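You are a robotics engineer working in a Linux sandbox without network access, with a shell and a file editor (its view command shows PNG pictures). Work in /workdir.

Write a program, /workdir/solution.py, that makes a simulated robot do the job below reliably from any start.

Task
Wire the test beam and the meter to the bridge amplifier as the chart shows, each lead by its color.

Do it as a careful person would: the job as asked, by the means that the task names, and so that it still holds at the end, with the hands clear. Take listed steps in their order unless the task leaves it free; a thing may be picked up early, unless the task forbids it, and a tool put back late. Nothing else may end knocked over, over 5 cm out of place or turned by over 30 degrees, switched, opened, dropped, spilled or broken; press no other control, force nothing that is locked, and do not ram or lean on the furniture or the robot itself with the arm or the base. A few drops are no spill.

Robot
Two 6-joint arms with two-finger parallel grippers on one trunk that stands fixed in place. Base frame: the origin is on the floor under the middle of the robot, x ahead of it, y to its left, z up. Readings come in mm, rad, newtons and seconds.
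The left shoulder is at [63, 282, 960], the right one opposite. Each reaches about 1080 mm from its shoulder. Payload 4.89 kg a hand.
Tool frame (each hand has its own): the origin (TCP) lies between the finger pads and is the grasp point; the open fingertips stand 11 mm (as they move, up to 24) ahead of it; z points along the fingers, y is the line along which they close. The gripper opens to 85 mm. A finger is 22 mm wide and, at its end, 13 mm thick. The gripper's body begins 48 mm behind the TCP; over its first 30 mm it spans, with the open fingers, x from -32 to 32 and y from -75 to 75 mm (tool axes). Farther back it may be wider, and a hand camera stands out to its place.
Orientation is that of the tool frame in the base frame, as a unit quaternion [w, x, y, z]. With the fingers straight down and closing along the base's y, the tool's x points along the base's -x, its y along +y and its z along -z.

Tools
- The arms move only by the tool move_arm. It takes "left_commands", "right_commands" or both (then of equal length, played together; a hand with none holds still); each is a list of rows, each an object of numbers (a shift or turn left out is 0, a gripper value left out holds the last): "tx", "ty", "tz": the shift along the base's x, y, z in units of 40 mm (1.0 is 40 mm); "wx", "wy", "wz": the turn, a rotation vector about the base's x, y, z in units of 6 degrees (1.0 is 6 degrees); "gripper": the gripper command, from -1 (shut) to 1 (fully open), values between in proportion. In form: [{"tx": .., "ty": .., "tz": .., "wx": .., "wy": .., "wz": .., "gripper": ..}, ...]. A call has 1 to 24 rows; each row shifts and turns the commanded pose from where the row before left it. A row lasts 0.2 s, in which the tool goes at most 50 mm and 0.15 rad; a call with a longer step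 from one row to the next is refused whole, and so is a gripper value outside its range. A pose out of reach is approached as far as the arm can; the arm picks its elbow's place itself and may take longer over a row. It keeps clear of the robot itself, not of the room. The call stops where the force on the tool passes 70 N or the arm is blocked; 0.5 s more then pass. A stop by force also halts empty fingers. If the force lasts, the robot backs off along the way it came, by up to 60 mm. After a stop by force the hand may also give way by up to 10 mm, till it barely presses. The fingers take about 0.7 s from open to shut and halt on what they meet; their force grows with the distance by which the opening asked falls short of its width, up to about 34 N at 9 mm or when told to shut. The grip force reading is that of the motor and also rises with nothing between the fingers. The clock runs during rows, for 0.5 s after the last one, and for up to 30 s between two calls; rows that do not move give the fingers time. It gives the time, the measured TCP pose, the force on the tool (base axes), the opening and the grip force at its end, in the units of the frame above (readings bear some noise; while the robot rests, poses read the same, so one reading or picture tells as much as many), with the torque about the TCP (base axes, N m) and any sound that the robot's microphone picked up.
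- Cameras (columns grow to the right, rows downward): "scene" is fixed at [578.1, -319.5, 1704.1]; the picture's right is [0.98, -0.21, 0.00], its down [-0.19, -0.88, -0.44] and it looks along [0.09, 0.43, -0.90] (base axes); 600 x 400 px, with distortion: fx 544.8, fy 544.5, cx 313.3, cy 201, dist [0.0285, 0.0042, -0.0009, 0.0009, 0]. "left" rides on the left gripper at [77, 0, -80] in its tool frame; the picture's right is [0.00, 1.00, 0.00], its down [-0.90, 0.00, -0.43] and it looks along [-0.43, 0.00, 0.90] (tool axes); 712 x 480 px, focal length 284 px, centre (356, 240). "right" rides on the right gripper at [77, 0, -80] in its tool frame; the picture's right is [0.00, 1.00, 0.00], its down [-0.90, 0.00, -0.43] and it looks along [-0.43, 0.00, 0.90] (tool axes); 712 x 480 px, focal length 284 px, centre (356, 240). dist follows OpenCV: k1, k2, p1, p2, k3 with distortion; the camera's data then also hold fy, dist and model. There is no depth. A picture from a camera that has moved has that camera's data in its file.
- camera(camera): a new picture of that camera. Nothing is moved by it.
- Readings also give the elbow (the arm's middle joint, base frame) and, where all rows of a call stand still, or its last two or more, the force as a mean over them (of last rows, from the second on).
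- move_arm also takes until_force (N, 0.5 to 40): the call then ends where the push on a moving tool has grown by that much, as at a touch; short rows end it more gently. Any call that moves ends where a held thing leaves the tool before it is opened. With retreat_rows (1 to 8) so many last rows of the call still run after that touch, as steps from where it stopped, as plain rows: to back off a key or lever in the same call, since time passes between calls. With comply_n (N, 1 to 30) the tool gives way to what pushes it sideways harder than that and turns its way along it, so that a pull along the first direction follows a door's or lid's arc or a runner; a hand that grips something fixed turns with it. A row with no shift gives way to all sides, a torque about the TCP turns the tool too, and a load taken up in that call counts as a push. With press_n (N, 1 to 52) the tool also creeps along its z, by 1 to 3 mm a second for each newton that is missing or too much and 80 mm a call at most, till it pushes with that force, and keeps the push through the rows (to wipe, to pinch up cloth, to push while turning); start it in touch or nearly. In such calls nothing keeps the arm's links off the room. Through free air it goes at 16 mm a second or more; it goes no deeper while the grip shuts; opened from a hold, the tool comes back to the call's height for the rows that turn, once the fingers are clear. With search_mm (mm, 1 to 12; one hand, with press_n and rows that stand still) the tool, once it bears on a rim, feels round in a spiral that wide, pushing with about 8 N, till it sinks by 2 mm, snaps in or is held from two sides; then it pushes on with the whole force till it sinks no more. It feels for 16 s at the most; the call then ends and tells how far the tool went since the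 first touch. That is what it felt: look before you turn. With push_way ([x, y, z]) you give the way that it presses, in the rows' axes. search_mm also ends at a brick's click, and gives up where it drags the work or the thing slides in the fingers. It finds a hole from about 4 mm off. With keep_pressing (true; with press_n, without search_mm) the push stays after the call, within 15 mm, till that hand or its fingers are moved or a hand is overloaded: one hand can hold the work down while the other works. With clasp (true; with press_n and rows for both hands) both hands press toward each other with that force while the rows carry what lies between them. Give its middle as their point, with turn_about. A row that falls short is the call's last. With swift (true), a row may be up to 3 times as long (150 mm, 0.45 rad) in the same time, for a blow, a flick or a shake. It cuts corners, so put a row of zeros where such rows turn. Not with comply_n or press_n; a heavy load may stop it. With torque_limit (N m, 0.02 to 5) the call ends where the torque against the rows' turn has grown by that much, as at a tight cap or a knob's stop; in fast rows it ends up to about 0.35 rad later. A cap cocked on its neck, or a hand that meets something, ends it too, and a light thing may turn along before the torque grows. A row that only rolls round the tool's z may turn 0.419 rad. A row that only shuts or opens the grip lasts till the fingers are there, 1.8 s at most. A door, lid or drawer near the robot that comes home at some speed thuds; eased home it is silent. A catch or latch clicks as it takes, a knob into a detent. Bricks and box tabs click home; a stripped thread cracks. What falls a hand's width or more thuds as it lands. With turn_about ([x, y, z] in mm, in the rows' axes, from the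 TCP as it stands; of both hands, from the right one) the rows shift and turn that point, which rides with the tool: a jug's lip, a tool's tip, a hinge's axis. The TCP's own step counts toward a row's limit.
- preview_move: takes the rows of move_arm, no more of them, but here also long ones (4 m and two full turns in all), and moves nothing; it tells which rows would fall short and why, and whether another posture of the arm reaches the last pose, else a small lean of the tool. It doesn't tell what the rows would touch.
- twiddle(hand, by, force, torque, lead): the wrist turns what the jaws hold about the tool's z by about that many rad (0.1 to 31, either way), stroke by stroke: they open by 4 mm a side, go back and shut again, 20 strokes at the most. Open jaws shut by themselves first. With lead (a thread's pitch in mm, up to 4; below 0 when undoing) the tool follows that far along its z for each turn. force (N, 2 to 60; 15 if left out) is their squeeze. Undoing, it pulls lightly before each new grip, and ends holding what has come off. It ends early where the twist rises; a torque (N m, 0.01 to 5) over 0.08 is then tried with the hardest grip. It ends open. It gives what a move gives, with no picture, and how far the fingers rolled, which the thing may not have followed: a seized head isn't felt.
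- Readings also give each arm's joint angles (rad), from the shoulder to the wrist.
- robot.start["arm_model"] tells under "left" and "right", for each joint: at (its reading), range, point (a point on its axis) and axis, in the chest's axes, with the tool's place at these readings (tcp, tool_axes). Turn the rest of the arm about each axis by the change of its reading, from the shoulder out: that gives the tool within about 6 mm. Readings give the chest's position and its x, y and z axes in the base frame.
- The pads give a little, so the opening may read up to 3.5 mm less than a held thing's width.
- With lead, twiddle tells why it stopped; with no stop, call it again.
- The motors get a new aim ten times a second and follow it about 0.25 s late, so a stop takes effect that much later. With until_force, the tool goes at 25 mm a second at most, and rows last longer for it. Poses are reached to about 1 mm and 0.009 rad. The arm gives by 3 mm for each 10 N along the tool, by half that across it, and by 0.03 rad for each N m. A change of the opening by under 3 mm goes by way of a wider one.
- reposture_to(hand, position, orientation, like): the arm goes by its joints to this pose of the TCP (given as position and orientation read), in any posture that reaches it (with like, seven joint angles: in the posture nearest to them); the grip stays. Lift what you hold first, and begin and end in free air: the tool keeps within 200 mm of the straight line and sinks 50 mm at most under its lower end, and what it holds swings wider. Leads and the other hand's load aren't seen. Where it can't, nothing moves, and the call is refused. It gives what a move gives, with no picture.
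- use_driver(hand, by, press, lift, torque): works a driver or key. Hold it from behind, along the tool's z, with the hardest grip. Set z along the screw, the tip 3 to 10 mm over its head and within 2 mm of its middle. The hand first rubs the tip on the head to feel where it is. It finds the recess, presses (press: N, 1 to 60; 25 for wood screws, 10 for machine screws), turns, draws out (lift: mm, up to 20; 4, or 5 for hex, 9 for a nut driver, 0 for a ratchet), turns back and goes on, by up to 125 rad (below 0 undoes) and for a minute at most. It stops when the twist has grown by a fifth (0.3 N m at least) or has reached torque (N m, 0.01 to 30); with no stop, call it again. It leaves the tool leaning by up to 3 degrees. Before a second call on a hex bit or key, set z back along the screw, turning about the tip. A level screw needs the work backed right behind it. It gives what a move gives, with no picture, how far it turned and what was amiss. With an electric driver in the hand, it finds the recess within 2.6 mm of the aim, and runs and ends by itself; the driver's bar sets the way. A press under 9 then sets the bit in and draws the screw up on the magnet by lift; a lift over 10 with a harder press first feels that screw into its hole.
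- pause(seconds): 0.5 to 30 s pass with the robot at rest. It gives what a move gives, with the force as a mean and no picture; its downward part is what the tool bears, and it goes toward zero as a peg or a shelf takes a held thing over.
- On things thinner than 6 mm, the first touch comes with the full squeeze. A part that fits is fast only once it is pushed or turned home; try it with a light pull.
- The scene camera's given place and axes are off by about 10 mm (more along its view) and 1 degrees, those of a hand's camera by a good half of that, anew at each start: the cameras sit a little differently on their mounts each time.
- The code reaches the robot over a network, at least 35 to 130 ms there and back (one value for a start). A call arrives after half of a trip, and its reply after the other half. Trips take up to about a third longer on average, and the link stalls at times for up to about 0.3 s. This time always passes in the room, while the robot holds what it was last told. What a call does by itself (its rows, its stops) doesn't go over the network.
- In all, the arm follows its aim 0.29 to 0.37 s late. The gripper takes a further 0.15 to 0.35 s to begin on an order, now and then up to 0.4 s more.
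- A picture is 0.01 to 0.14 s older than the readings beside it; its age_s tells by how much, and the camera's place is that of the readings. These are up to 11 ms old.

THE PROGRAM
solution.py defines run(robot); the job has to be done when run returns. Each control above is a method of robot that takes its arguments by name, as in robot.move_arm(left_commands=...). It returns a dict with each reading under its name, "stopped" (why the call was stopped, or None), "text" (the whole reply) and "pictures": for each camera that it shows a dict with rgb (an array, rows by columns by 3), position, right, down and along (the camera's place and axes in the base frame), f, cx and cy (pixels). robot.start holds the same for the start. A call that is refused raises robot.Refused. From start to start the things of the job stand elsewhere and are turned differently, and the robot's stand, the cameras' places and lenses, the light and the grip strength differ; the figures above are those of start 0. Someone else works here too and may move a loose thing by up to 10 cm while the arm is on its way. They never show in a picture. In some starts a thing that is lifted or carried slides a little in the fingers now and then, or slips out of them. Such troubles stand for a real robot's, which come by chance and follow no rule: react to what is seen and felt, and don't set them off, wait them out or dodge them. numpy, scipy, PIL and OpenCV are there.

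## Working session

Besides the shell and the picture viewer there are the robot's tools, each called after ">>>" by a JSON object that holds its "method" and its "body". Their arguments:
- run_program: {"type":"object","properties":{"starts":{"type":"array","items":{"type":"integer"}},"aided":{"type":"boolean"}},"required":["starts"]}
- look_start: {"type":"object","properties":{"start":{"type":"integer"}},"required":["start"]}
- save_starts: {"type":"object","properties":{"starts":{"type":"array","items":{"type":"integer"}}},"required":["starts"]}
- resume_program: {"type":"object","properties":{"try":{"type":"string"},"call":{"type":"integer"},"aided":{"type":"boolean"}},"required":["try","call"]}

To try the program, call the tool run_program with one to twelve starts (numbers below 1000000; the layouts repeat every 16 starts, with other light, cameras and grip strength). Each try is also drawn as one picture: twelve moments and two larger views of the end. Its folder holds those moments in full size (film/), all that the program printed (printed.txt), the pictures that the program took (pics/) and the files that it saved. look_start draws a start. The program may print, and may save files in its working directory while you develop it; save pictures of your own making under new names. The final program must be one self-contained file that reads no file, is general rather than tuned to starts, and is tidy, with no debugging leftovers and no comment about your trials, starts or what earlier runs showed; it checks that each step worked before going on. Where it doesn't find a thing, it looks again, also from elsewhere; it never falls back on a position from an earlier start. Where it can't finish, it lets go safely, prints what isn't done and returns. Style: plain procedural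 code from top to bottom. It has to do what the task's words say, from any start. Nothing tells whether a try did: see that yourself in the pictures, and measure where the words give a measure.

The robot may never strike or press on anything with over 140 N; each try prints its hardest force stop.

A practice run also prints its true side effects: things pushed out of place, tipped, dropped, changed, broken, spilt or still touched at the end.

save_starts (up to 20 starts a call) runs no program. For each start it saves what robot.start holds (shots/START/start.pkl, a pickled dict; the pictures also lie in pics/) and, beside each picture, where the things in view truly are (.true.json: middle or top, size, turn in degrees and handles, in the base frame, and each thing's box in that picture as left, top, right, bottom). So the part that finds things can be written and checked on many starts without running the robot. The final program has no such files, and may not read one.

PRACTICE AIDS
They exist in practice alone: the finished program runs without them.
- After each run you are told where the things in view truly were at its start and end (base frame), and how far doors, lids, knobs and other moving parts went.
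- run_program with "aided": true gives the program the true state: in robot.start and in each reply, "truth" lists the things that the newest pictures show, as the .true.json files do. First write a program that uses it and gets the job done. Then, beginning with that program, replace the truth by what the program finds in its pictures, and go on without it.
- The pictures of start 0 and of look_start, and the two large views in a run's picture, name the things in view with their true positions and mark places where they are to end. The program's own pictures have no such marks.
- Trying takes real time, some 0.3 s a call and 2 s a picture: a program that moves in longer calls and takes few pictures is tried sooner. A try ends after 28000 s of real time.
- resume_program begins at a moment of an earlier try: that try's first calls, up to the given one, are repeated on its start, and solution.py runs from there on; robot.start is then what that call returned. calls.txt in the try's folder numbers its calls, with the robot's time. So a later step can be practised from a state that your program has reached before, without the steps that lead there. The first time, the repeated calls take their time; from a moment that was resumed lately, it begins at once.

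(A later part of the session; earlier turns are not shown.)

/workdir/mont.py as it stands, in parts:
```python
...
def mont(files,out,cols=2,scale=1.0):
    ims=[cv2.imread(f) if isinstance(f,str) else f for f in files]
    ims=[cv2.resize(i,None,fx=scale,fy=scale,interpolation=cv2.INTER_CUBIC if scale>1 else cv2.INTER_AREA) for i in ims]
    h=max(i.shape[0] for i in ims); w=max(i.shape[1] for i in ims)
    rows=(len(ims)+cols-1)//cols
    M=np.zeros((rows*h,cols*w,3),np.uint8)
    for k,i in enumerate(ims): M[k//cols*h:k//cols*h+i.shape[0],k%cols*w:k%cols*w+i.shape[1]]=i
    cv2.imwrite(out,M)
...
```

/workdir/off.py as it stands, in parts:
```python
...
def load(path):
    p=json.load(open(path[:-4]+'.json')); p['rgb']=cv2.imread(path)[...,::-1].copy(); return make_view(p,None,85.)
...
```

```bash
cd /workdir && cat src/50_plugs.py
```

```text
# ---------------------------------------------------------------- plugs in pictures

def ramp(values, zero, one):
    return np.clip((values - zero) / (one - zero), 0.0, 1.0).astype(np.float32)


def bench_color(view):
    """The bench's color in this picture, taken from in front of the panels."""
    ahead = heading(state.azimuth)
    grid = plane_points(np.r_[state.middle[:2], state.table], np.cross(ahead, UP), -ahead,
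                        np.arange(-300.0, 340.0, 3.0), np.arange(30.0, 200.0, 3.0))
    pixels = project(view, grid)
    colors = sample(view.rgb, pixels)[pixels[..., 1] < FINGER_ROW]
    colors = colors[~np.isnan(colors[:, 0])]
    if len(colors) < 100:
        colors = view.rgb[:FINGER_ROW:4, ::4].reshape(-1, 3)
    brightness = colors.sum(1)
    return np.median(colors[brightness >= np.percentile(brightness, 40)], axis=0)


def finger_mask(view):
    """1 where the fingers and their knuckles may show, else 0."""
    place, axes = view.hand
    mask = np.zeros(view.rgb.shape[:2], np.float32)
    for xs, ys, zs in (((-11.5, 11.5), (-0.3, 8.0), (-14.0, FINGER_TIP + 0.5)),
                       ((-12.0, 12.0), (4.0, 17.0), (-20.0, FINGER_TIP - 2.0)),
                       ((-22.0, 22.0), (1.0, 70.0), (-45.0, -14.0))):
        for side in (-1, 1):
            corners = np.array([[x, side * (view.gap / 2 + y), z] for x in xs for y in ys for z in zs])
            pixels = project(view, place + corners @ axes.T)
            cv2.fillConvexPoly(mask, cv2.convexHull(np.int32(np.round(pixels))), 1.0)
    return mask


def add_color_maps(view):
    """For each lead's color, view.likeness grades the pixels and view.maps sorts them, 0 to 1."""
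    ratio = blur(view.rgb, 0.6) / bench_color(view)
    light = ratio.mean(2)
    tint = (ratio - light[..., None]) / (light[..., None] + 0.03)
    strength = np.linalg.norm(tint, axis=2) + 1e-6
    view.clear = 1 - finger_mask(view)
    view.likeness = {"black": -np.log(light + 0.02)}
    view.maps = {"black": ramp(ratio.max(2), 0.68, 0.42) * ramp(strength, 0.45, 0.3) * view.clear}
    alongs = {color: tint @ unit(np.array(typical, np.float32)) for color, typical in TINTS.items()}
    closest = np.max(list(alongs.values()), axis=0)
    for color, along in alongs.items():
        view.likeness[color] = along / np.float32(np.linalg.norm(TINTS[color]))
        view.maps[color] = (ramp(view.likeness[color], 0.15, 0.6) * ramp(along / strength, 0.7, 0.88)
                            * (along == closest) * ramp(light, 0.04, 0.1) * view.clear)
    return view


def silhouette(view, plug, gripped=False):
    """Points on the plug's outline, their outward normals and their weights."""
    sight = unit(plug.middle - camera_pose(view)[0])
    side = unit(np.cross(plug.axis, sight))
    onward = np.cross(sight, side)
    bulge = np.cross(plug.axis, side) * np.sign(np.cross(plug.axis, side) @ onward)
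    rows = []
    for sign in (-1, 1):
        for along in [] if gripped else np.linspace(-14.0, 14.0, 15):
            rows.append((along * plug.axis + sign * RADIUS * side, sign * side, 1.0))
        for along, radius in np.linspace((-21.5, 3.2), (-25.0, 2.7), 3):
            rows.append((along * plug.axis + sign * radius * side, sign * side, 1.0))
        for end, angles in ((1, (35, 45, 55, 65)), (-1, (20, 30, 40))):
            for angle in np.radians(angles):
                rim = sign * np.cos(angle) * side + end * np.sin(angle) * bulge
                normal = sign * np.cos(angle) * (bulge @ onward) * side + end * np.sin(angle) * onward
                rows.append((end * 15.6 * plug.axis + 6.1 * rim, unit(normal), 2.0))
    return [np.array(column) for column in zip(*rows)]


def fit_plug(view, plug, ways, hinge, spans, gripped=False):
    """Shift the plug along two ways and turn it about the hinge till its outline meets edges."""
    ticks = np.linspace(-1.0, 1.0, 13)
    for shrink in (1.0, 0.35, 0.12):
        points, normals, weights = silhouette(view, plug, gripped)
        half_step = 1.1 * np.linalg.norm(plug.middle - camera_pose(view)[0]) / view.focal * (1 + shrink / 2)
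        turns = turn(np.radians(ticks[::2, None] * spans[2] * shrink) * hinge)
        shifts = (ticks[:, None, None] * spans[0] * ways[0] + ticks[:, None] * spans[1] * ways[1]) * shrink
        shifts = shifts.reshape(-1, 3)
        values, visible = [], 1.0
        for outline in (points - half_step * normals, points + half_step * normals):
            turned = np.einsum("tij,pj->tpi", turns, outline)
            pixels = project(view, plug.middle + shifts[:, None, None] + turned).reshape(-1, len(points), 2)
            values.append(sample(view.likeness[plug.color], pixels, 0.0))
            visible = visible * sample(view.clear, pixels, 0.0)
        scores = (np.tanh((values[0] - values[1]) / 0.6) * visible) @ weights / weights.sum()
        best_shift, best_turn = divmod(scores.argmax(), len(turns))
        plug = SimpleNamespace(color=plug.color, middle=plug.middle + shifts[best_shift],
                               axis=turns[best_turn] @ plug.axis, edges=scores.max())
    return plug


def about_plug(view, image, plug, alongs, sides):
    """The image's values on a level grid laid out along and across the plug."""
    grid = plane_points(plug.middle, unit(np.cross(plug.axis, UP)), plug.axis, np.array(sides), np.array(alongs))
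    return sample(image, project(view, grid), 0.0)


def plug_match(view, plug):
    """Up to 1, for a sharp-edged barrel with free sides, a sleeve behind it and none before it."""
    alongs, reach = np.linspace(-14.0, 14.0, 15), np.linspace(21.0, 33.0, 7)
    share, likeness = view.maps[plug.color], view.likeness[plug.color]
    barrel = about_plug(view, share, plug, alongs, [-4.0, -2.0, 0.0, 2.0, 4.0]).mean()
    behind = about_plug(view, share, plug, -reach, [-2.0, -1.0, 0.0, 1.0, 2.0]).mean()
    before = about_plug(view, share, plug, reach + 4.0, [-4.0, -2.0, 0.0, 2.0, 4.0]).mean()
    across = np.median(about_plug(view, likeness, plug, alongs, [-15.0, -4.0, 4.0, 15.0]), axis=0)
    stands_out = ramp(across[1:3].mean() - max(across[0], across[3]), -0.5, 0.5)
    return (min(barrel / 0.85, 1.0) * min(0.2 + plug.edges, 1.0) * stands_out
            * (0.7 + 0.3 * behind) * (1 - 0.3 * before))


def before_panels(points):
    return (state.middle - points) @ heading(state.azimuth)


def clearance_to_boxes(points):
    """How far points are from the room that the beam, the amplifier and the meter take up."""
    left_of = (state.panels["beam"].middle - points) @ heading(state.azimuth - 90.0) - 85.0
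    return np.max([before_panels(points), left_of, points[..., 2] - state.table - BOX_HEIGHT], axis=0)


def spot_plugs(view, color, around, reach):
    """The plugs of this color that lie on the bench within reach of a point, the plainest first."""
    step = 1.5
    ticks = np.arange(-reach - 30.0, reach + 30.0, step)
    grid = plane_points(np.r_[around[:2], state.table + RADIUS], heading(0), heading(90), ticks, ticks)
    pixels = project(view, grid)
    share, likeness = sample(view.maps[color], pixels, 0.0), sample(view.likeness[color], pixels, 0.0)
    x, y = np.meshgrid(*[np.arange(-14, 15) * step] * 2)
    azimuths, scores = np.arange(0, 180, 12), []
    for ahead in map(heading, azimuths):
        alongside = ramp(np.abs(x * ahead[0] + y * ahead[1]), BARREL / 2 + 1, BARREL / 2 - 1)
        side = y * ahead[0] - x * ahead[1]
        bands = {middle: alongside * ramp(np.abs(side - middle), 2.5, 1.0) for middle in (-10, -4, 0, 4, 10)}
        bands = {middle: band / band.sum() for middle, band in bands.items()}
        edges = [cv2.filter2D(likeness, -1, bands[sign * 4] - bands[sign * 10]) for sign in (-1, 1)]
        filled = cv2.filter2D(share, -1, (bands[-4] + bands[0] + bands[4]) / 3)
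        scores.append(np.minimum(*edges) * filled)
    score = np.max(scores, axis=0) * (clearance_to_boxes(grid) > RADIUS) * (before_panels(grid) > -25.0)
    plugs = []
    for row, column in list(zip(*peaks(score, 9, 0.12)))[:10]:
        ahead = heading(azimuths[np.argmax([each[row, column] for each in scores])])
        for axis in (ahead, -ahead):
            guess = SimpleNamespace(color=color, middle=grid[row, column], axis=axis)
            plugs.append(fit_plug(view, guess, (axis, np.cross(axis, UP)), UP, (9.0, 4.5, 15.0)))
            plugs[-1].match = plug_match(view, plugs[-1])
    kept = []
    for plug in sorted(plugs, key=lambda each: -each.match):
        if plug.match > 0.5 and not any(overlap(plug, other) for other in kept):
            kept.append(plug)
    return kept


def overlap(plug, other):
    """Whether two sightings would take up the same room."""
    spans = [each.middle + np.linspace(-14.0, 14.0, 8)[:, None] * each.axis for each in (plug, other)]
    return np.linalg.norm(spans[0][:, None] - spans[1], axis=2).min() < 9.0


# ---------------------------------------------------------------- cables in pictures

def cable_map(view, color):
    """The lead's color map; for black without the soft shadows, which are not thin."""
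    if color != "black":
        return view.maps[color]
    ridge = cv2.morphologyEx(view.likeness[color], cv2.MORPH_TOPHAT, np.ones((9, 9), np.uint8))
    return ramp(ridge, 0.15, 0.45) * view.clear * (1 - np.max([view.maps[other] for other in TINTS], axis=0))


def trace_cable(view, plug, length=170.0):
    """Points every 5 mm along the cable from the plug's sleeve on, as they show against the bench."""
    own = cable_map(view, plug.color)
    guide = np.maximum(blur(own, 0.8), 0.35 * np.max([view.maps[color] for color in TINTS], axis=0))
    points, azimuth, blind = [plug.middle - SLEEVE_END * plug.axis], azimuth_of(-plug.axis), 0
    turns, reaches = np.arange(-36.0, 37.0, 3.0), np.arange(3.0, 22.0, 2.0)
    while len(points) * 5.0 <= length and blind < 7:
        level = points[-1] - 0.4 * (points[-1][2] - state.table - CABLE_RADIUS) * UP
        rays = np.array([heading(azimuth + each) for each in turns])
        support = sample(guide, project(view, level + rays[:, None] * reaches[:, None]), 0.0)
        best = np.argmax(support @ (1 / (reaches + 10)) - 0.0006 * np.abs(turns))
        azimuth += turns[best]
        points.append(level + 5.0 * rays[best])
        blind = 0 if sample(guide, project(view, points[-1][None]), 0.0)[0] > 0.4 else blind + 1
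    return np.array(points[:len(points) - blind])


def lies_under(view, plug, color):
    """Whether a lead of this color crosses over the plug's cable."""
    pixels = project(view, trace_cable(view, plug))
    pixels = np.concatenate([pixels, (pixels[1:] + pixels[:-1]) / 2])
    return np.any((sample(cable_map(view, color), pixels, 0.0) > 0.6)
                  & (sample(cable_map(view, plug.color), pixels, 0.0) < 0.3))


def obstacles(view, plug, cable):
    """A map of all that is not bare bench, but for this plug and its cable."""
    dark = blur(view.likeness["black"], 0.5)
    slope = np.hypot(cv2.Sobel(dark, -1, 1, 0), cv2.Sobel(dark, -1, 0, 1)) / 8
    things = np.max([ramp(slope, 0.09, 0.15), 1 - view.clear] + [view.maps[color] for color in TINTS], axis=0)
    for points, radius in ((plug.middle + np.outer([-16.0, 14.0], plug.axis), RADIUS + 1.0),
                           (plug.middle + np.outer([-SLEEVE_END, BARREL], plug.axis), 4.0), (cable, 3.0)):
        scale = view.focal / ((points.mean(0) - camera_pose(view)[0]) @ camera_pose(view)[1][:, 2])
        cv2.polylines(things, [np.int32(np.round(project(view, points)))], False, 0.0, int(2 * radius * scale + 6))
    return np.max([things] + [view.maps[color] for color in TINTS if color != plug.color], axis=0)
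```

```bash
cd /workdir && cat src/60_pick.py src/70_insert.py src/90_job.py
```

```text
# ---------------------------------------------------------------- picking up

def look_at_bench():
    return add_color_maps(look())


def rise(height):
    """Go straight up till the hand is at least this high over the bench."""
    if state.aim[0][2] < state.table + height - 1.0:
        move(np.r_[state.aim[0][:2], state.table + height])


def touch_height(tilt):
    """How high the hand is over the bench when its fingertips touch it."""
    return FINGER_TIP * np.cos(np.radians(tilt)) + FINGER_HALF_WIDTH * np.sin(np.radians(tilt))


def hand_points(position, axes, opening):
    """Points all over the fingers, the knuckles and the gripper's body."""
    levels = np.array([(24.0, 11.0, 12.0), (0.0, 11.0, 15.0), (-20.0, 19.0, 27.0), (-47.0, 19.0, 52.0),
                       (-48.0, 32.0, 52.0), (-78.0, 37.0, 52.0)])
    levels = np.concatenate([np.linspace(low, high, 4) for low, high in zip(levels, levels[1:])])
    points = [(x * depth, y * (opening / 2 + width), z) for z, depth, width in levels
              for x in (-1, 0, 1) for y in np.linspace(-1, 1, 9)]
    return position + np.array(points + [CAMERA_PLACE + (25, y, 15) for y in (-30, 0, 30)]) @ axes.T


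def hand_clearance(position, axes, opening):
    """How far the hand would be from the boxes and from the plugs that stick in them."""
    points = hand_points(position, axes, opening)
    clearance = clearance_to_boxes(points).min()
    for job in state.jobs:
        if job.done:
            plug = job.socket - np.arange(0.0, 46.0, 5.0)[:, None] * job.inward
            above = points[:, None] + np.maximum(plug[0, 2] - points[:, None, 2:], 0.0) * UP
            clearance = min(clearance, np.linalg.norm(above - plug, axis=2).min() - RADIUS)
    return clearance


def grasp_at(plug, tilt, skew, back):
    """The grasp with this tilt, turned by skew from the plug's axis, back from the barrel's middle."""
    azimuth, slope = azimuth_of(plug.axis) + skew, np.tan(np.radians(tilt))
    axes = hand_axes(azimuth, tilt)
    contact = (min(5.0 / slope, 2 * FINGER_HALF_WIDTH) - 5.0 * slope) / 2
    corner = plug.middle - back * plug.axis - contact * heading(azimuth) - (RADIUS - FINGER_LIFT) * UP
    return SimpleNamespace(position=corner - axes @ (FINGER_HALF_WIDTH, 0.0, FINGER_TIP), axes=axes,
                           azimuth=azimuth, tilt=tilt, opening=21.0 + 26.0 * abs(np.sin(np.radians(skew))),
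                           fit_to_plug_in=tilt <= 24 and abs(skew) <= 15)


def clutter(view, leads, middle, ahead, half_length, half_width):
    """How many square mm of this patch of bench have a lead on or above them, as far as one can tell."""
    grid = plane_points(np.r_[middle[:2], state.table], np.cross(ahead, UP), ahead,
                        np.arange(-half_width, half_width, 2.0), np.arange(-half_length, half_length, 2.0))
    layers = [sample(leads, project(view, grid + height * UP), 0.0) for height in (3, 12, 21, 30, 39)]
    return 4.0 * (np.max(layers, axis=0) > 0.5).sum()


def is_free(position, axes, opening):
    return (min(spare_reach(position + lift * UP, axes) for lift in (0.0, 40.0)) > 6.0
            and hand_clearance(position, axes, opening) > 2.0)


def choose_grasp(view, plug):
    """The best grasp within reach and clear of the boxes, or None.

    Where cables hang over the plug, the fingers come down farther back and slide in by run_up,
    pushing them ahead; the plug is then drawn out by pull_out before it is lifted.
    """
    grasps = [grasp_at(plug, tilt, skew, 3.0) for tilt, skew in (
        (15, 0), (24, 0), (15, -15), (15, 15), (24, -15), (24, 15), (15, -30), (15, 30), (24, -30), (24, 30),
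        (32, -30), (32, 30), (15, 180), (30, 180), (32, -45), (32, 45), (32, -60), (32, 60))]
    grasp = next((each for each in grasps if within_wrist_range(each.azimuth)
                  and is_free(each.position, each.axes, each.opening)), None)
    if grasp is None:
        return None
    leads, ahead = other_leads(view, plug.color), heading(grasp.azimuth)
    fingers = grasp.position + (FINGER_TIP - 4.0) * grasp.axes[:, 2]
    half_width = grasp.opening / 2 + FINGER_THICKNESS + 1.0
    run_ups = [run_up for run_up in np.arange(0.0, 75.0, 5.0)
               if is_free(grasp.position - run_up * ahead, grasp.axes, grasp.opening)] or [0.0]
    grasp.run_up = min(run_ups, key=lambda run_up: 0.6 * run_up + clutter(
        view, leads, fingers - run_up * ahead, ahead, 17.0, half_width))
    pin_covered = clutter(view, leads, plug.middle + 22.0 * plug.axis, plug.axis, 14.0, 8.0) > 10.0
    grasp.pull_out = grasp.run_up + 26.0 if grasp.run_up > 0 or pin_covered else 0.0
    return grasp


def within_wrist_range(azimuth):
    return abs(wrap(azimuth - state.azimuth + 50.0)) < 155.0


def hover_over(plug):
    """Look straight down on the plug, and follow it if it lies elsewhere; gives the view and the plug."""
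    for _ in range(4):
        axes = hand_axes(state.azimuth, 0.0)
        position = np.r_[plug.middle[:2], state.table + 225.0] - axes @ CAMERA_PLACE - 15.0 * heading(state.azimuth)
        while spare_reach(position, axes) < 10.0:
            position = position - 10.0 * unit(position - shoulder_place()) * (1, 1, 0)
        rise(140.0)
        move(position, axes, opening=85.0)
        view = look_at_bench()
        near = [each for each in spot_plugs(view, plug.color, plug.middle, 30.0) if not is_plugged_in(view, each)]
        if not near:
            break
        last, plug = plug, min(near, key=lambda each: np.linalg.norm(each.middle - plug.middle))
        if np.linalg.norm(plug.middle - last.middle) < 12.0:
            return view, plug
    return view, None


def see_height(view_above, plug):
    """A second, slanting look tells whether the plug is still there and how high it lies."""
    view, side = look_at_bench(), np.cross(plug.axis, UP)
    sight = unit(camera_pose(view_above)[0] - plug.middle)
    fits = [fit_plug(view, SimpleNamespace(color=plug.color, middle=plug.middle + height * sight, axis=plug.axis),
                     (sight, side), side, (8.0, 3.0, 15.0)) for height in (2.0, 14.0, 26.0, 38.0)]
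    return max(fits, key=lambda fit: fit.edges)


def touch_down(lowest):
    """Sink till the hand bears on something; gives its height there, or None."""
    move(np.r_[state.aim[0][:2], lowest], step=2.0, until_force=3.0)
    for _ in range(4):
        if reading("wrist_force")[2] > 2.0:
            return reading("position")[2]
        shift(-1.2 * UP)
    return None


def grip(plug, grasp):
    """Shut the fingers on the plug; gives its place in the tool frame, or None."""
    ahead = heading(grasp.azimuth)
    landing = grasp.position - grasp.run_up * ahead
    move(np.r_[landing[:2], state.aim[0][2]])
    if not (move(landing + 18.0 * UP, step=20.0) and move(landing + 5.0 * UP, step=4.0, until_force=4.0)):
        return None
    if grasp.run_up > 0 and not move(grasp.position + 5.0 * UP, step=5.0, until_force=5.0):
        return None
    touch = touch_down(grasp.position[2] - FINGER_LIFT - 1.5)
    bench = None if touch is None else touch - touch_height(grasp.tilt)
    note("touch", None if bench is None else bench - state.table)
    if bench is None or bench - state.table > 6.0:
        return None
    move(np.r_[grasp.position[:2], touch + FINGER_LIFT])
    if not 2 * RADIUS - 1.5 < set_fingers(0.0) < 2 * RADIUS + 1.5:
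        note("gap", reading("finger_gap"))
        return None
    position, axes = measured_pose()
    ahead = ahead * np.sign(ahead @ plug.axis)
    height = (bench if abs(bench - state.table) < 1.5 else state.table) + RADIUS
    middle = (np.r_[plug.middle[:2], height] - position) @ axes
    return SimpleNamespace(color=plug.color, middle=middle * (1, 0, 1), axis=ahead @ axes * (1, 0, 1))


def see_held(held):
    """How far the held plug shows shifted in the fingers (mm across the line of sight), and tipped."""
    view = look_at_bench()
    position, axes = view.hand
    guess = SimpleNamespace(color=held.color, middle=position + axes @ held.middle, axis=axes @ held.axis)
    way = unit(np.cross(axes[:, 1], guess.middle - camera_pose(view)[0]))
    way *= np.sign(way @ guess.axis)
    plug = fit_plug(view, guess, (way, axes[:, 1]), axes[:, 1], (7.0, 1.5, 20.0), gripped=True)
    seen = SimpleNamespace(shift=(plug.middle - guess.middle) @ way, edges=plug.edges,
                           side=(plug.middle - guess.middle) @ axes[:, 1],
                           tip=np.degrees(np.arcsin(np.cross(plug.axis, guess.axis) @ axes[:, 1])))
    note("seen", seen.shift, "side", seen.side, "tip", seen.tip, "edges", seen.edges, held.middle)
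    return seen


# ---------------------------------------------------------------- plugging in

def pose_for(held, middle, axis, roll=0.0):
    """The hand's pose that brings the held plug's barrel to this place and direction."""
    side = turn(axis * np.radians(roll)) @ np.cross(UP, axis)
    in_tool = np.column_stack([held.axis, (0, 1, 0), np.cross(held.axis, (0, 1, 0))])
    axes = np.column_stack([axis, side, np.cross(axis, side)]) @ in_tool.T
    if axes[2, 2] > 0:
        axes = turn(axis * np.pi) @ axes
    return middle - axes @ held.middle, axes


def holding():
    return reading("finger_gap") > 2 * RADIUS - 2.0


def pin_depth(held, job):
    position, axes = measured_pose()
    return (position + axes @ (held.middle + (BARREL / 2 + PIN) * held.axis) - job.socket) @ job.inward


def push_in(held, job):
    """Push the pin ahead, giving way sideways; tells whether it snapped home."""
    for _ in range(16):
        force, depth = np.array(reading("wrist_force")), pin_depth(held, job)
        push, limit = -force @ job.inward, 8.0 if depth < 4.0 else 20.0
        if "snap" in state.heard:
            note("snap", depth, force)
            return True
        if push > limit or not holding() or depth > PIN + 3.0:
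            note("miss", depth, force)
            return False
        step = np.clip((limit + 3.0 - push) / 4.0, 1.0, 4.0) + max(-depth - 1.0, 0.0)
        sideways = (force + push * job.inward) / 8.0 * (depth > 2.0)
        shift(step * job.inward + sideways, step=3.0)
    return False


def plug_in(held, job):
    """Carry the held plug to its socket and push it home; tells whether it is seated."""
    seated = job.socket - BARREL / 2 * job.inward
    for roll in (0.0, -8.0, -15.0, -22.0):
        position, axes = pose_for(held, seated, job.inward, roll)
        if spare_reach(position, axes) > 20.0:
            break
    ready = position - (PIN + 5.0) * job.inward
    move(np.r_[state.aim[0][:2], ready[2] + 25.0], step=20.0)
    if not holding():
        return False
    see_held(held)
    if not (holding() and move(ready + 25.0 * UP - 5.0 * job.inward, axes, step=20.0)):
        return False
    across = np.cross(job.inward, UP)
    for right, up in ((0, 0), (0, 1.5), (0, -1.5), (1.5, 0), (-1.5, 0)):
        move(ready + right * across + up * UP, step=10.0)
        if not holding():
            return False
        see_held(held)
        if push_in(held, job):
            note("home", (measured_pose()[0] - position), right, up)
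            return True
        shift(-(max(pin_depth(held, job), 0.0) + 6.0) * job.inward, step=4.0)
    return False


def let_go():
    """Take the load off the hand, open it a little and lift it away."""
    shift(np.array(reading("wrist_force")) / 5.0)
    set_fingers(23.0)
    shift(-50.0 * state.aim[1][:, 2], step=15.0)
    rise(110.0)


def lay_down(held, middle, axis):
    """Put the held plug on the bench and let go of it."""
    position, axes = pose_for(held, np.r_[middle[:2], state.table + RADIUS], axis)
    height = max(state.aim[0][2], position[2] + 15.0)
    move(np.r_[state.aim[0][:2], height], step=20.0)
    if holding() and move(np.r_[position[:2], height], axes, step=20.0):
        move(position + 14.0 * UP, step=20.0)
        move(position - 3.0 * UP, step=2.0, until_force=3.0)
        shift(1.5 * UP)
    set_fingers(23.0)
    shift(30.0 * UP, step=15.0)
    rise(110.0)


# ---------------------------------------------------------------- the job

def make_jobs(wiring):
    """One job for each plug; wiring maps a color to its sockets, as (panel name, index)."""
    return [SimpleNamespace(color=color, panel=name, index=index, done=False, failures=0,
                            socket=socket_places(state.panels[name])[index] + (HOLE_HEIGHT - DISC_HEIGHT) * UP,
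                            inward=heading(state.panels[name].azimuth))
            for color, ends in wiring.items() for name, index in ends]


def overview(sideways=0.0):
    """A picture of the bench in front of the panels."""
    rise(130.0)
    move(state.middle - 100.0 * heading(state.azimuth) + sideways * heading(state.azimuth - 90.0) + 230.0 * UP,
         hand_axes(state.azimuth, 0.0), opening=85.0)
    return look_at_bench()


def is_plugged_in(view, plug):
    """Whether a sighting is only a plug that sticks in a socket, seen against the bench."""
    for job in state.jobs:
        if job.done and job.color == plug.color:
            seated = project(view, job.socket - np.linspace(0.0, 45.0, 10)[:, None] * job.inward)
            if np.linalg.norm(seated - project(view, plug.middle), axis=1).min() < 8.0:
                return True
    return False


def loose_plugs(view, color):
    around = state.middle - 130.0 * heading(state.azimuth)
    return [plug for plug in spot_plugs(view, color, around, 430.0) if not is_plugged_in(view, plug)]


def next_pair(view, color):
    """The job to do next on this lead and the plug for it; the lead's ends are not to cross."""
    across = heading(state.azimuth - 90.0)
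    jobs = sorted((job for job in state.jobs if job.color == color and not job.done),
                  key=lambda job: job.socket @ across)
    plugs = sorted(loose_plugs(view, color)[:len(jobs)], key=lambda plug: plug.middle @ across)
    if len(plugs) < len(jobs):
        return None
    pairs = list(zip(jobs, plugs, plugs[::-1]))
    return max(pairs, key=lambda pair: np.linalg.norm(pair[0].socket - pair[2].middle))[:2]


def do_job(job, plug):
    view, plug = hover_over(plug)
    grasp = plug and choose_grasp(view, plug)
    note("grasp", plug and (plug.middle, azimuth_of(plug.axis), plug.match),
         grasp and (grasp.tilt, grasp.azimuth, "run_up", grasp.run_up, grasp.pull_out))
    if not grasp:
        return False
    move(grasp.position + 75.0 * UP, grasp.axes, opening=grasp.opening)
    raised = see_height(view, plug)
    note("height", raised.middle - plug.middle, np.degrees(raised.axis[2]), raised.edges)
    held = grip(plug, grasp)
    if not held:
        set_fingers(grasp.opening)
        shift(-grasp.run_up * heading(grasp.azimuth) + 5.0 * UP, step=5.0, until_force=5.0)
        return False
    see_held(held)
    if grasp.pull_out:
        shift(4.0 * UP)
        shift(-grasp.pull_out * heading(grasp.azimuth), step=5.0, until_force=5.0)
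    if grasp.fit_to_plug_in and plug_in(held, job):
        let_go()
        return True
    lay_down(held, job.socket - 110.0 * job.inward, job.inward)
    return False


def run(robot):
    state.robot, state.reply = robot, robot.start
    state.aim, state.aim_count = measured_pose(), 4
    park_left_hand()
    if not survey():
        print("Not done: the sockets were not found.")
        return
    state.middle = np.mean([panel.middle for panel in state.panels.values()], axis=0)
    state.azimuth = np.mean([panel.azimuth for panel in state.panels.values()])
    wiring = {"red": [("beam", 1), ("amplifier", 0)], "blue": [("beam", 2), ("amplifier", 3)],
              "green": [("beam", 3), ("amplifier", 2)], "black": [("beam", 0), ("amplifier", 1)],
              "yellow": [("amplifier", 4)]}
    state.jobs = make_jobs(wiring)
    for color in wiring:
        for _ in range(5):
            if all(job.done for job in state.jobs if job.color == color):
                break
            pair = next_pair(overview(), color)
            note("pair", color, pair and (pair[0].panel, pair[1].middle, azimuth_of(pair[1].axis)))
            if pair:
                pair[0].done = do_job(*pair)
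    overview()
    print("Not done:", [(job.color, job.panel) for job in state.jobs if not job.done])
```

```bash
cd /workdir && cat off.py vw.py mont.py t9.py t4.py; ls runs shots | head -80; ls runs/010_start11 runs/010_start11/film; cat shots/11/*scene*.true.json 2>/dev/null | head -c 3000; ls shots/11
```

```text
import glob,json,cv2,pickle,numpy as np
import core
from core import *
def load(path):
    p=json.load(open(path[:-4]+'.json')); p['rgb']=cv2.imread(path)[...,::-1].copy(); return make_view(p,None,85.)
def views(run): return [load(f) for f in sorted(glob.glob(run+'/pics/*_right.png'))[1:]]
def setup(run):
    d=pickle.load(open(run+'/data.pkl','rb')); state.mount=d['mount']; state.table=d['table']; state.panels={k:SimpleNamespace(**v) for k,v in d['panels'].items()}; state.middle=np.mean([p.middle for p in state.panels.values()],0); state.azimuth=np.mean([p.azimuth for p in state.panels.values()]); return d
def save(name,rgb,scale=1,g=.7):
    im=(255*(np.clip(np.nan_to_num(rgb),0,255)/255.)**g).astype(np.uint8)
    if im.ndim==3: im=im[...,::-1]
    cv2.imwrite('v/'+name+'.png',cv2.resize(im,None,fx=scale,fy=scale,interpolation=cv2.INTER_CUBIC))
# vw.py run cols scale crop idx...
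from off import *
from mont import mont
import sys
def getview(d,i):
    e=d['data'][i]; return make_view(e['pic'],e['hand'],e['gap'])
if __name__=='__main__':
    run=glob.glob('runs/'+sys.argv[1]+'*')[0] if not sys.argv[1].startswith('runs') else sys.argv[1]; d=setup(run); ims=[]
    for a in sys.argv[5:]:
        im=d['data'][int(a)]['pic']['rgb'][...,::-1]
        if sys.argv[4]=='h': im=im[200:400,256:456]
        if sys.argv[4]=='m': im=im[60:400,176:536]
        im=cv2.resize((255*(im/255.)**.65).astype(np.uint8),None,fx=float(sys.argv[3]),fy=float(sys.argv[3]),interpolation=cv2.INTER_CUBIC); cv2.putText(im,a,(5,22),0,.8,(0,255,255),2); ims.append(im)
    mont(ims,'v/m.png',int(sys.argv[2]))
import sys,cv2,numpy as np
def mont(files,out,cols=2,scale=1.0):
    ims=[cv2.imread(f) if isinstance(f,str) else f for f in files]
    ims=[cv2.resize(i,None,fx=scale,fy=scale,interpolation=cv2.INTER_CUBIC if scale>1 else cv2.INTER_AREA) for i in ims]
    h=max(i.shape[0] for i in ims); w=max(i.shape[1] for i in ims)
    rows=(len(ims)+cols-1)//cols
    M=np.zeros((rows*h,cols*w,3),np.uint8)
    for k,i in enumerate(ims): M[k//cols*h:k//cols*h+i.shape[0],k%cols*w:k%cols*w+i.shape[1]]=i
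    cv2.imwrite(out,M)
if __name__=='__main__':
    mont(sys.argv[4:],sys.argv[1],int(sys.argv[2]),float(sys.argv[3]))
from off import *
from vw import getview
from mont import mont
import sys
ims=[]
for run,i in [a.split(':') for a in sys.argv[1:]]:
    d=setup(glob.glob('runs/'+run)[0]); v=add_color_maps(getview(d,int(i))); im=np.uint8(v.rgb[...,::-1]).copy(); txt=''
    ps=[p for c in COLORS for p in spot_plugs(v,c,state.middle-130*heading(90),430)]
    ob=obstacles(v,ps[0],trace_cable(v,ps[0])); im[ob>.5]=im[ob>.5]*.6+np.array([255,0,255])*.4
    im=cv2.resize(im,None,fx=1.3,fy=1.3)
    for p in ps:
        for q in project(v,trace_cable(v,p))*1.3: cv2.circle(im,tuple(int(x) for x in q.round()),1,(255,255,255),-1)
        txt+=''.join(' %s<%s'%(p.color[:3],c[:3]) for c in COLORS if c!=p.color and lies_under(v,p,c))
    im=im[390::-1,::-1].copy(); cv2.putText(im,run+txt,(5,22),0,.7,(0,255,255),2); ims.append(im)
mont(ims,'v/m.png',2)
from off import *
import time,sys
from multiprocessing import Pool
def job(run):
    cv2.setNumThreads(1)
    d=setup(run); state.table+=1; res=[]; msgs=[]
    truth=[t for t in d['data'][1]['truth'] if 'plug' in t['name']]
    for k,e in enumerate(d['data']):
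        if k!=1 and not e['tag'].startswith('hover'): continue
        v=add_color_maps(make_view(e['pic'],e['hand'],e['gap'])); t0=time.time(); out=[]; n=0
        for c in COLORS if k==1 else [e['tag'][6:]]:
            for p in (spot_plugs(v,c,state.middle-120*heading(90),450) if k==1 else spot_plugs(v,c,e["hand"][0],70)):
                cen=p.middle+8*p.axis
                own=[t for t in truth if c in t['name']]
                t=min(own,key=lambda t:np.linalg.norm(t['centre']-cen)) if own else None
                if t is None or np.linalg.norm(t['centre']-cen)>6: out.append('FALSE %s %.2f %s %.0f edges %.2f'%(c,p.match,cen.round(),azimuth_of(p.axis),p.edges))
                else:
                    n+=1; er=cen-t['centre']; res.append((k==1,c,p.match,er@np.cross(p.axis,UP),er@p.axis,wrap(azimuth_of(p.axis)-90-((t['yaw']+90)%180-90)),p.edges))
        if out or n<(9 if k==1 else 1): msgs.append('%s %s n=%d %s'%(run[-7:],e['tag'],n,' | '.join(out)))
    return res,msgs
if __name__=='__main__':
    R=Pool(2).map(job,sorted(glob.glob('runs/00[78]_*')))
    for r,m in R:
        for x in m: print(x)
    res=sum((r for r,m in R),[])
    for ov in (True,False):
        for c in COLORS:
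            a=np.array([r[2:] for r in res if r[0]==ov and r[1]==c])
            if len(a): print(ov,c,len(a),'match min %.2f'%a[:,0].min(),'mean',a[:,1:4].mean(0).round(1),'sd',a[:,1:4].std(0).round(1),'max',np.abs(a[:,1:4]).max(0).round(1),'edges min %.2f'%a[:,4].min())
runs:
002_start0
003_start0
004_start0
005_start0
006_start0
007_start16
007_start17
008_start18
008_start19
008_start20
008_start21
008_start22
008_start23
008_start24
008_start25
008_start26
008_start27
008_start28
008_start30
009_start2
010_start1
010_start11
010_start12
010_start3
010_start6
010_start9

shots:
0
1
10
11
12
13
14
15
2
3
4
5
6
7
8
9
runs/010_start11:
calls.txt
data.pkl
film
film.png
pics
printed.txt
solution.py

runs/010_start11/film:
00_0s.png
01_29s.png
02_67s.png
03_89s.png
04_114s.png
05_160s.png
06_201s.png
07_277s.png
08_353s.png
09_439s.png
10_606s.png
11_648s.png
pics
start.pkl
```

View /workdir/start0/pics/000_scene.png

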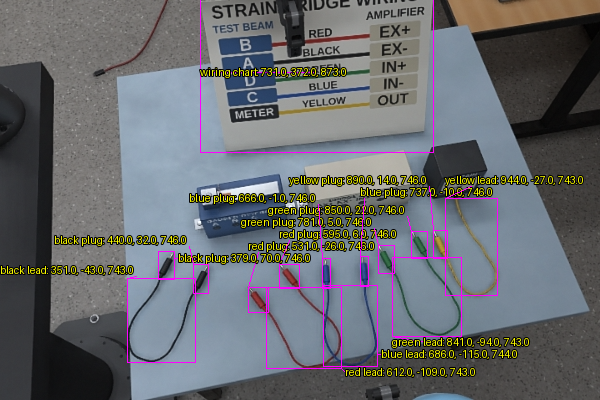

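```bash
cd /workdir && cat > t10.py <<'E'
import cv2,glob,numpy as np
from mont import mont
ims=[]
for s in range(16):
    f=glob.glob('shots/%d/pics/*scene.png'%s)[0]; im=cv2.imread(f)[130:400,90:600]
    im=(255*(im/255.)**.75).astype(np.uint8); cv2.putText(im,str(s),(5,22),0,.8,(0,255,255),2); ims.append(im)
mont(ims,'v/m.png',3,1.15)
E
python3 t10.py; ls shots/1/pics; python3 - <<'E'
import pickle
d=pickle.load(open('/workdir/runs/008_start18/data.pkl','rb'))
print([ (e['tag']) for e in d['data']]); 
for t in d['data'][1]['truth']: print(t)
E
```

```text
000_left.json
000_left.png
000_left.true.json
000_right.json
000_right.png
000_right.true.json
000_scene.json
000_scene.png
000_scene.true.json
['chart', 'over', 'over', 'over', 'shut', 'hover black', 'hover red', 'hover red']
{'name': 'red lead', 'centre': [453.0, -209.0, 743.0], 'corners': [[419.0, -129.0, 746.0], [414.0, -253.0, 742.0], [481.0, -261.0, 742.0], [491.0, -132.0, 746.0]], 'top_z': 746.0}
{'name': 'red plug', 'centre': [420.0, -97.0, 746.0], 'size': [13.0, 13.0, 48.0], 'yaw': -2.0, 'tilt': 90, 'foot_top_z': [740.0, 753.0]}
{'name': 'red plug', 'centre': [492.0, -100.0, 746.0], 'size': [13.0, 13.0, 48.0], 'yaw': -2.0, 'tilt': 90, 'foot_top_z': [740.0, 753.0]}
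{'name': 'black lead', 'centre': [278.0, -194.0, 743.0], 'corners': [[280.0, -107.0, 746.0], [232.0, -226.0, 742.0], [284.0, -254.0, 742.0], [344.0, -138.0, 746.0]], 'top_z': 746.0}
{'name': 'black plug', 'centre': [293.0, -79.0, 746.0], 'size': [13.0, 13.0, 48.0], 'yaw': -25.0, 'tilt': 90, 'foot_top_z': [740.0, 753.0]}
{'name': 'black plug', 'centre': [358.0, -109.0, 746.0], 'size': [13.0, 13.0, 48.0], 'yaw': -25.0, 'tilt': 90, 'foot_top_z': [740.0, 753.0]}
{'name': 'green lead', 'centre': [740.0, -174.0, 743.0], 'corners': [[755.0, -89.0, 746.0], [686.0, -107.0, 746.0], [729.0, -231.0, 742.0], [783.0, -216.0, 742.0]], 'top_z': 746.0}
{'name': 'green plug', 'centre': [678.0, -76.0, 746.0], 'size': [13.0, 13.0, 48.0], 'yaw': 15.0, 'tilt': 90, 'foot_top_z': [740.0, 753.0]}
{'name': 'green plug', 'centre': [747.0, -58.0, 746.0], 'size': [13.0, 13.0, 48.0], 'yaw': 15.0, 'tilt': 90, 'foot_top_z': [740.0, 753.0]}
{'name': 'blue lead', 'centre': [582.0, -186.0, 743.0], 'corners': [[615.0, -106.0, 746.0], [544.0, -108.0, 746.0], [557.0, -238.0, 742.0], [620.0, -230.0, 742.0]], 'top_z': 746.0}
{'name': 'blue plug', 'centre': [543.0, -76.0, 746.0], 'size': [13.0, 13.0, 48.0], 'yaw': 2.0, 'tilt': 90, 'foot_top_z': [740.0, 753.0]}
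{'name': 'blue plug', 'centre': [614.0, -74.0, 746.0], 'size': [13.0, 13.0, 48.0], 'yaw': 2.0, 'tilt': 90, 'foot_top_z': [740.0, 753.0]}
{'name': 'yellow lead', 'centre': [848.0, -126.0, 743.0], 'corners': [[850.0, -4.0, 750.0], [850.0, -4.0, 750.0], [823.0, -193.0, 742.0], [875.0, -180.0, 742.0]], 'top_z': 750.0}
{'name': 'yellow plug', 'centre': [810.0, -82.0, 746.0], 'size': [13.0, 13.0, 48.0], 'yaw': -2.0, 'tilt': 90, 'foot_top_z': [740.0, 753.0]}
{'name': 'wiring chart', 'centre': [576.0, 274.0, 873.0], 'size': [420.0, 193.0, 265.0], 'yaw': -8.0, 'tilt': 0, 'foot_top_z': [740.0, 1005.0]}
```

View /workdir/v/m.png

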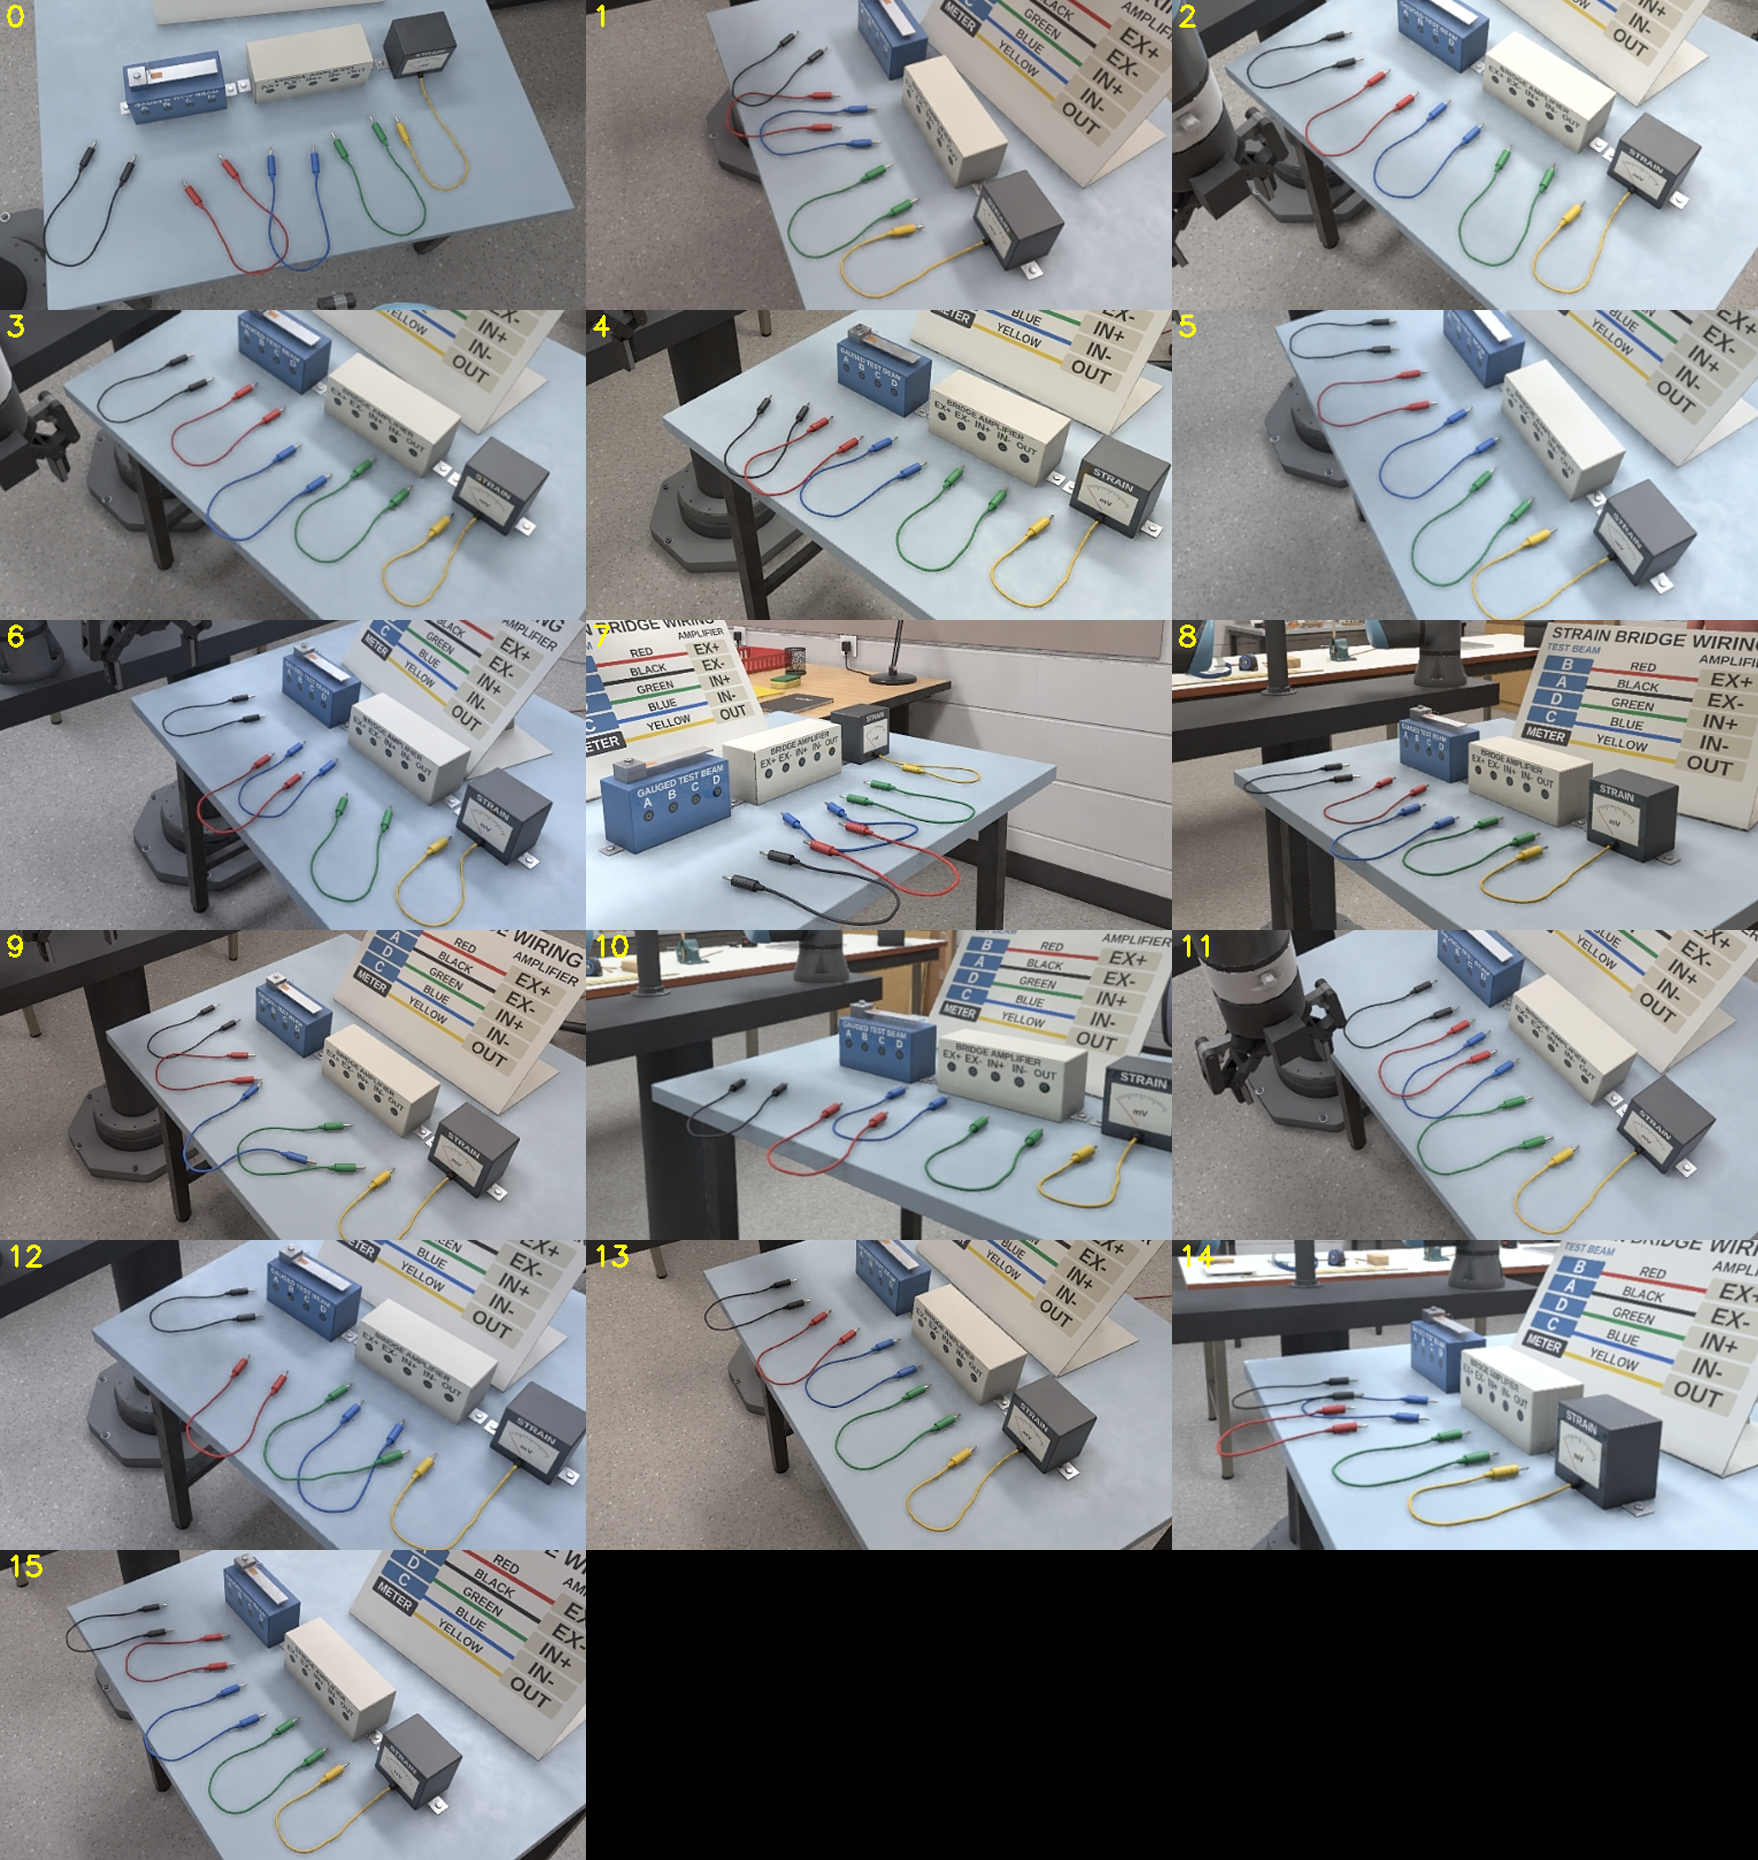

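```bash
cd /workdir && cat > t11.py <<'E'
import json,glob,numpy as np,cv2
from mont import mont
L={0:(535,105),1:(485,105),2:(435,5),3:(435,-45),4:(585,-45),5:(535,105),6:(435,5),7:(485,-45),8:(535,5),9:(585,105),10:(585,5),11:(485,105),12:(535,-45),13:(535,-45),14:(585,55),15:(585,-45)}
col=dict(red=(0,0,255),blue=(255,0,0),green=(0,160,0),yellow=(0,200,230),black=(0,0,0))
ims=[]
for s in range(16):
    T={}
    for f in glob.glob('shots/%d/pics/*.true.json'%s):
        j=json.load(open(f)); j=j if isinstance(j,list) else j.get('things',j)
        for t in j:
            if 'plug' in t['name']: T[(t['name'],tuple(t['centre']))]=t
    bm,py=L[s]; im=np.full((260,760,3),255,np.uint8)
    P=lambda x,y:(int(x+300),int(20-y))
    for x in (-54,-18,18,54,151,187,223,259,295): cv2.circle(im,P(x,0),4,(90,90,90),-1)
    for d in (50,100,150,200): cv2.line(im,P(-300,-d),P(460,-d),(220,220,220))
    for t in T.values():
        c=np.array(t['centre'][:2])-(bm,py); a=np.radians(90+(t['yaw']+90)%180-90); u=np.array([np.cos(a),np.sin(a)])
        k=col[t['name'].split()[0]]
        cv2.line(im,P(*(c-20*u)),P(*(c+4*u)),k,11); cv2.line(im,P(*(c-60*u)),P(*(c+24*u)),k,2)
    cv2.putText(im,str(s),(5,25),0,.8,(0,0,0),2); cv2.rectangle(im,(0,0),(759,259),(0,0,0)); ims.append(im)
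mont(ims,'v/m.png',3,.75)
E
python3 t11.py
```

```text
(no output)
```

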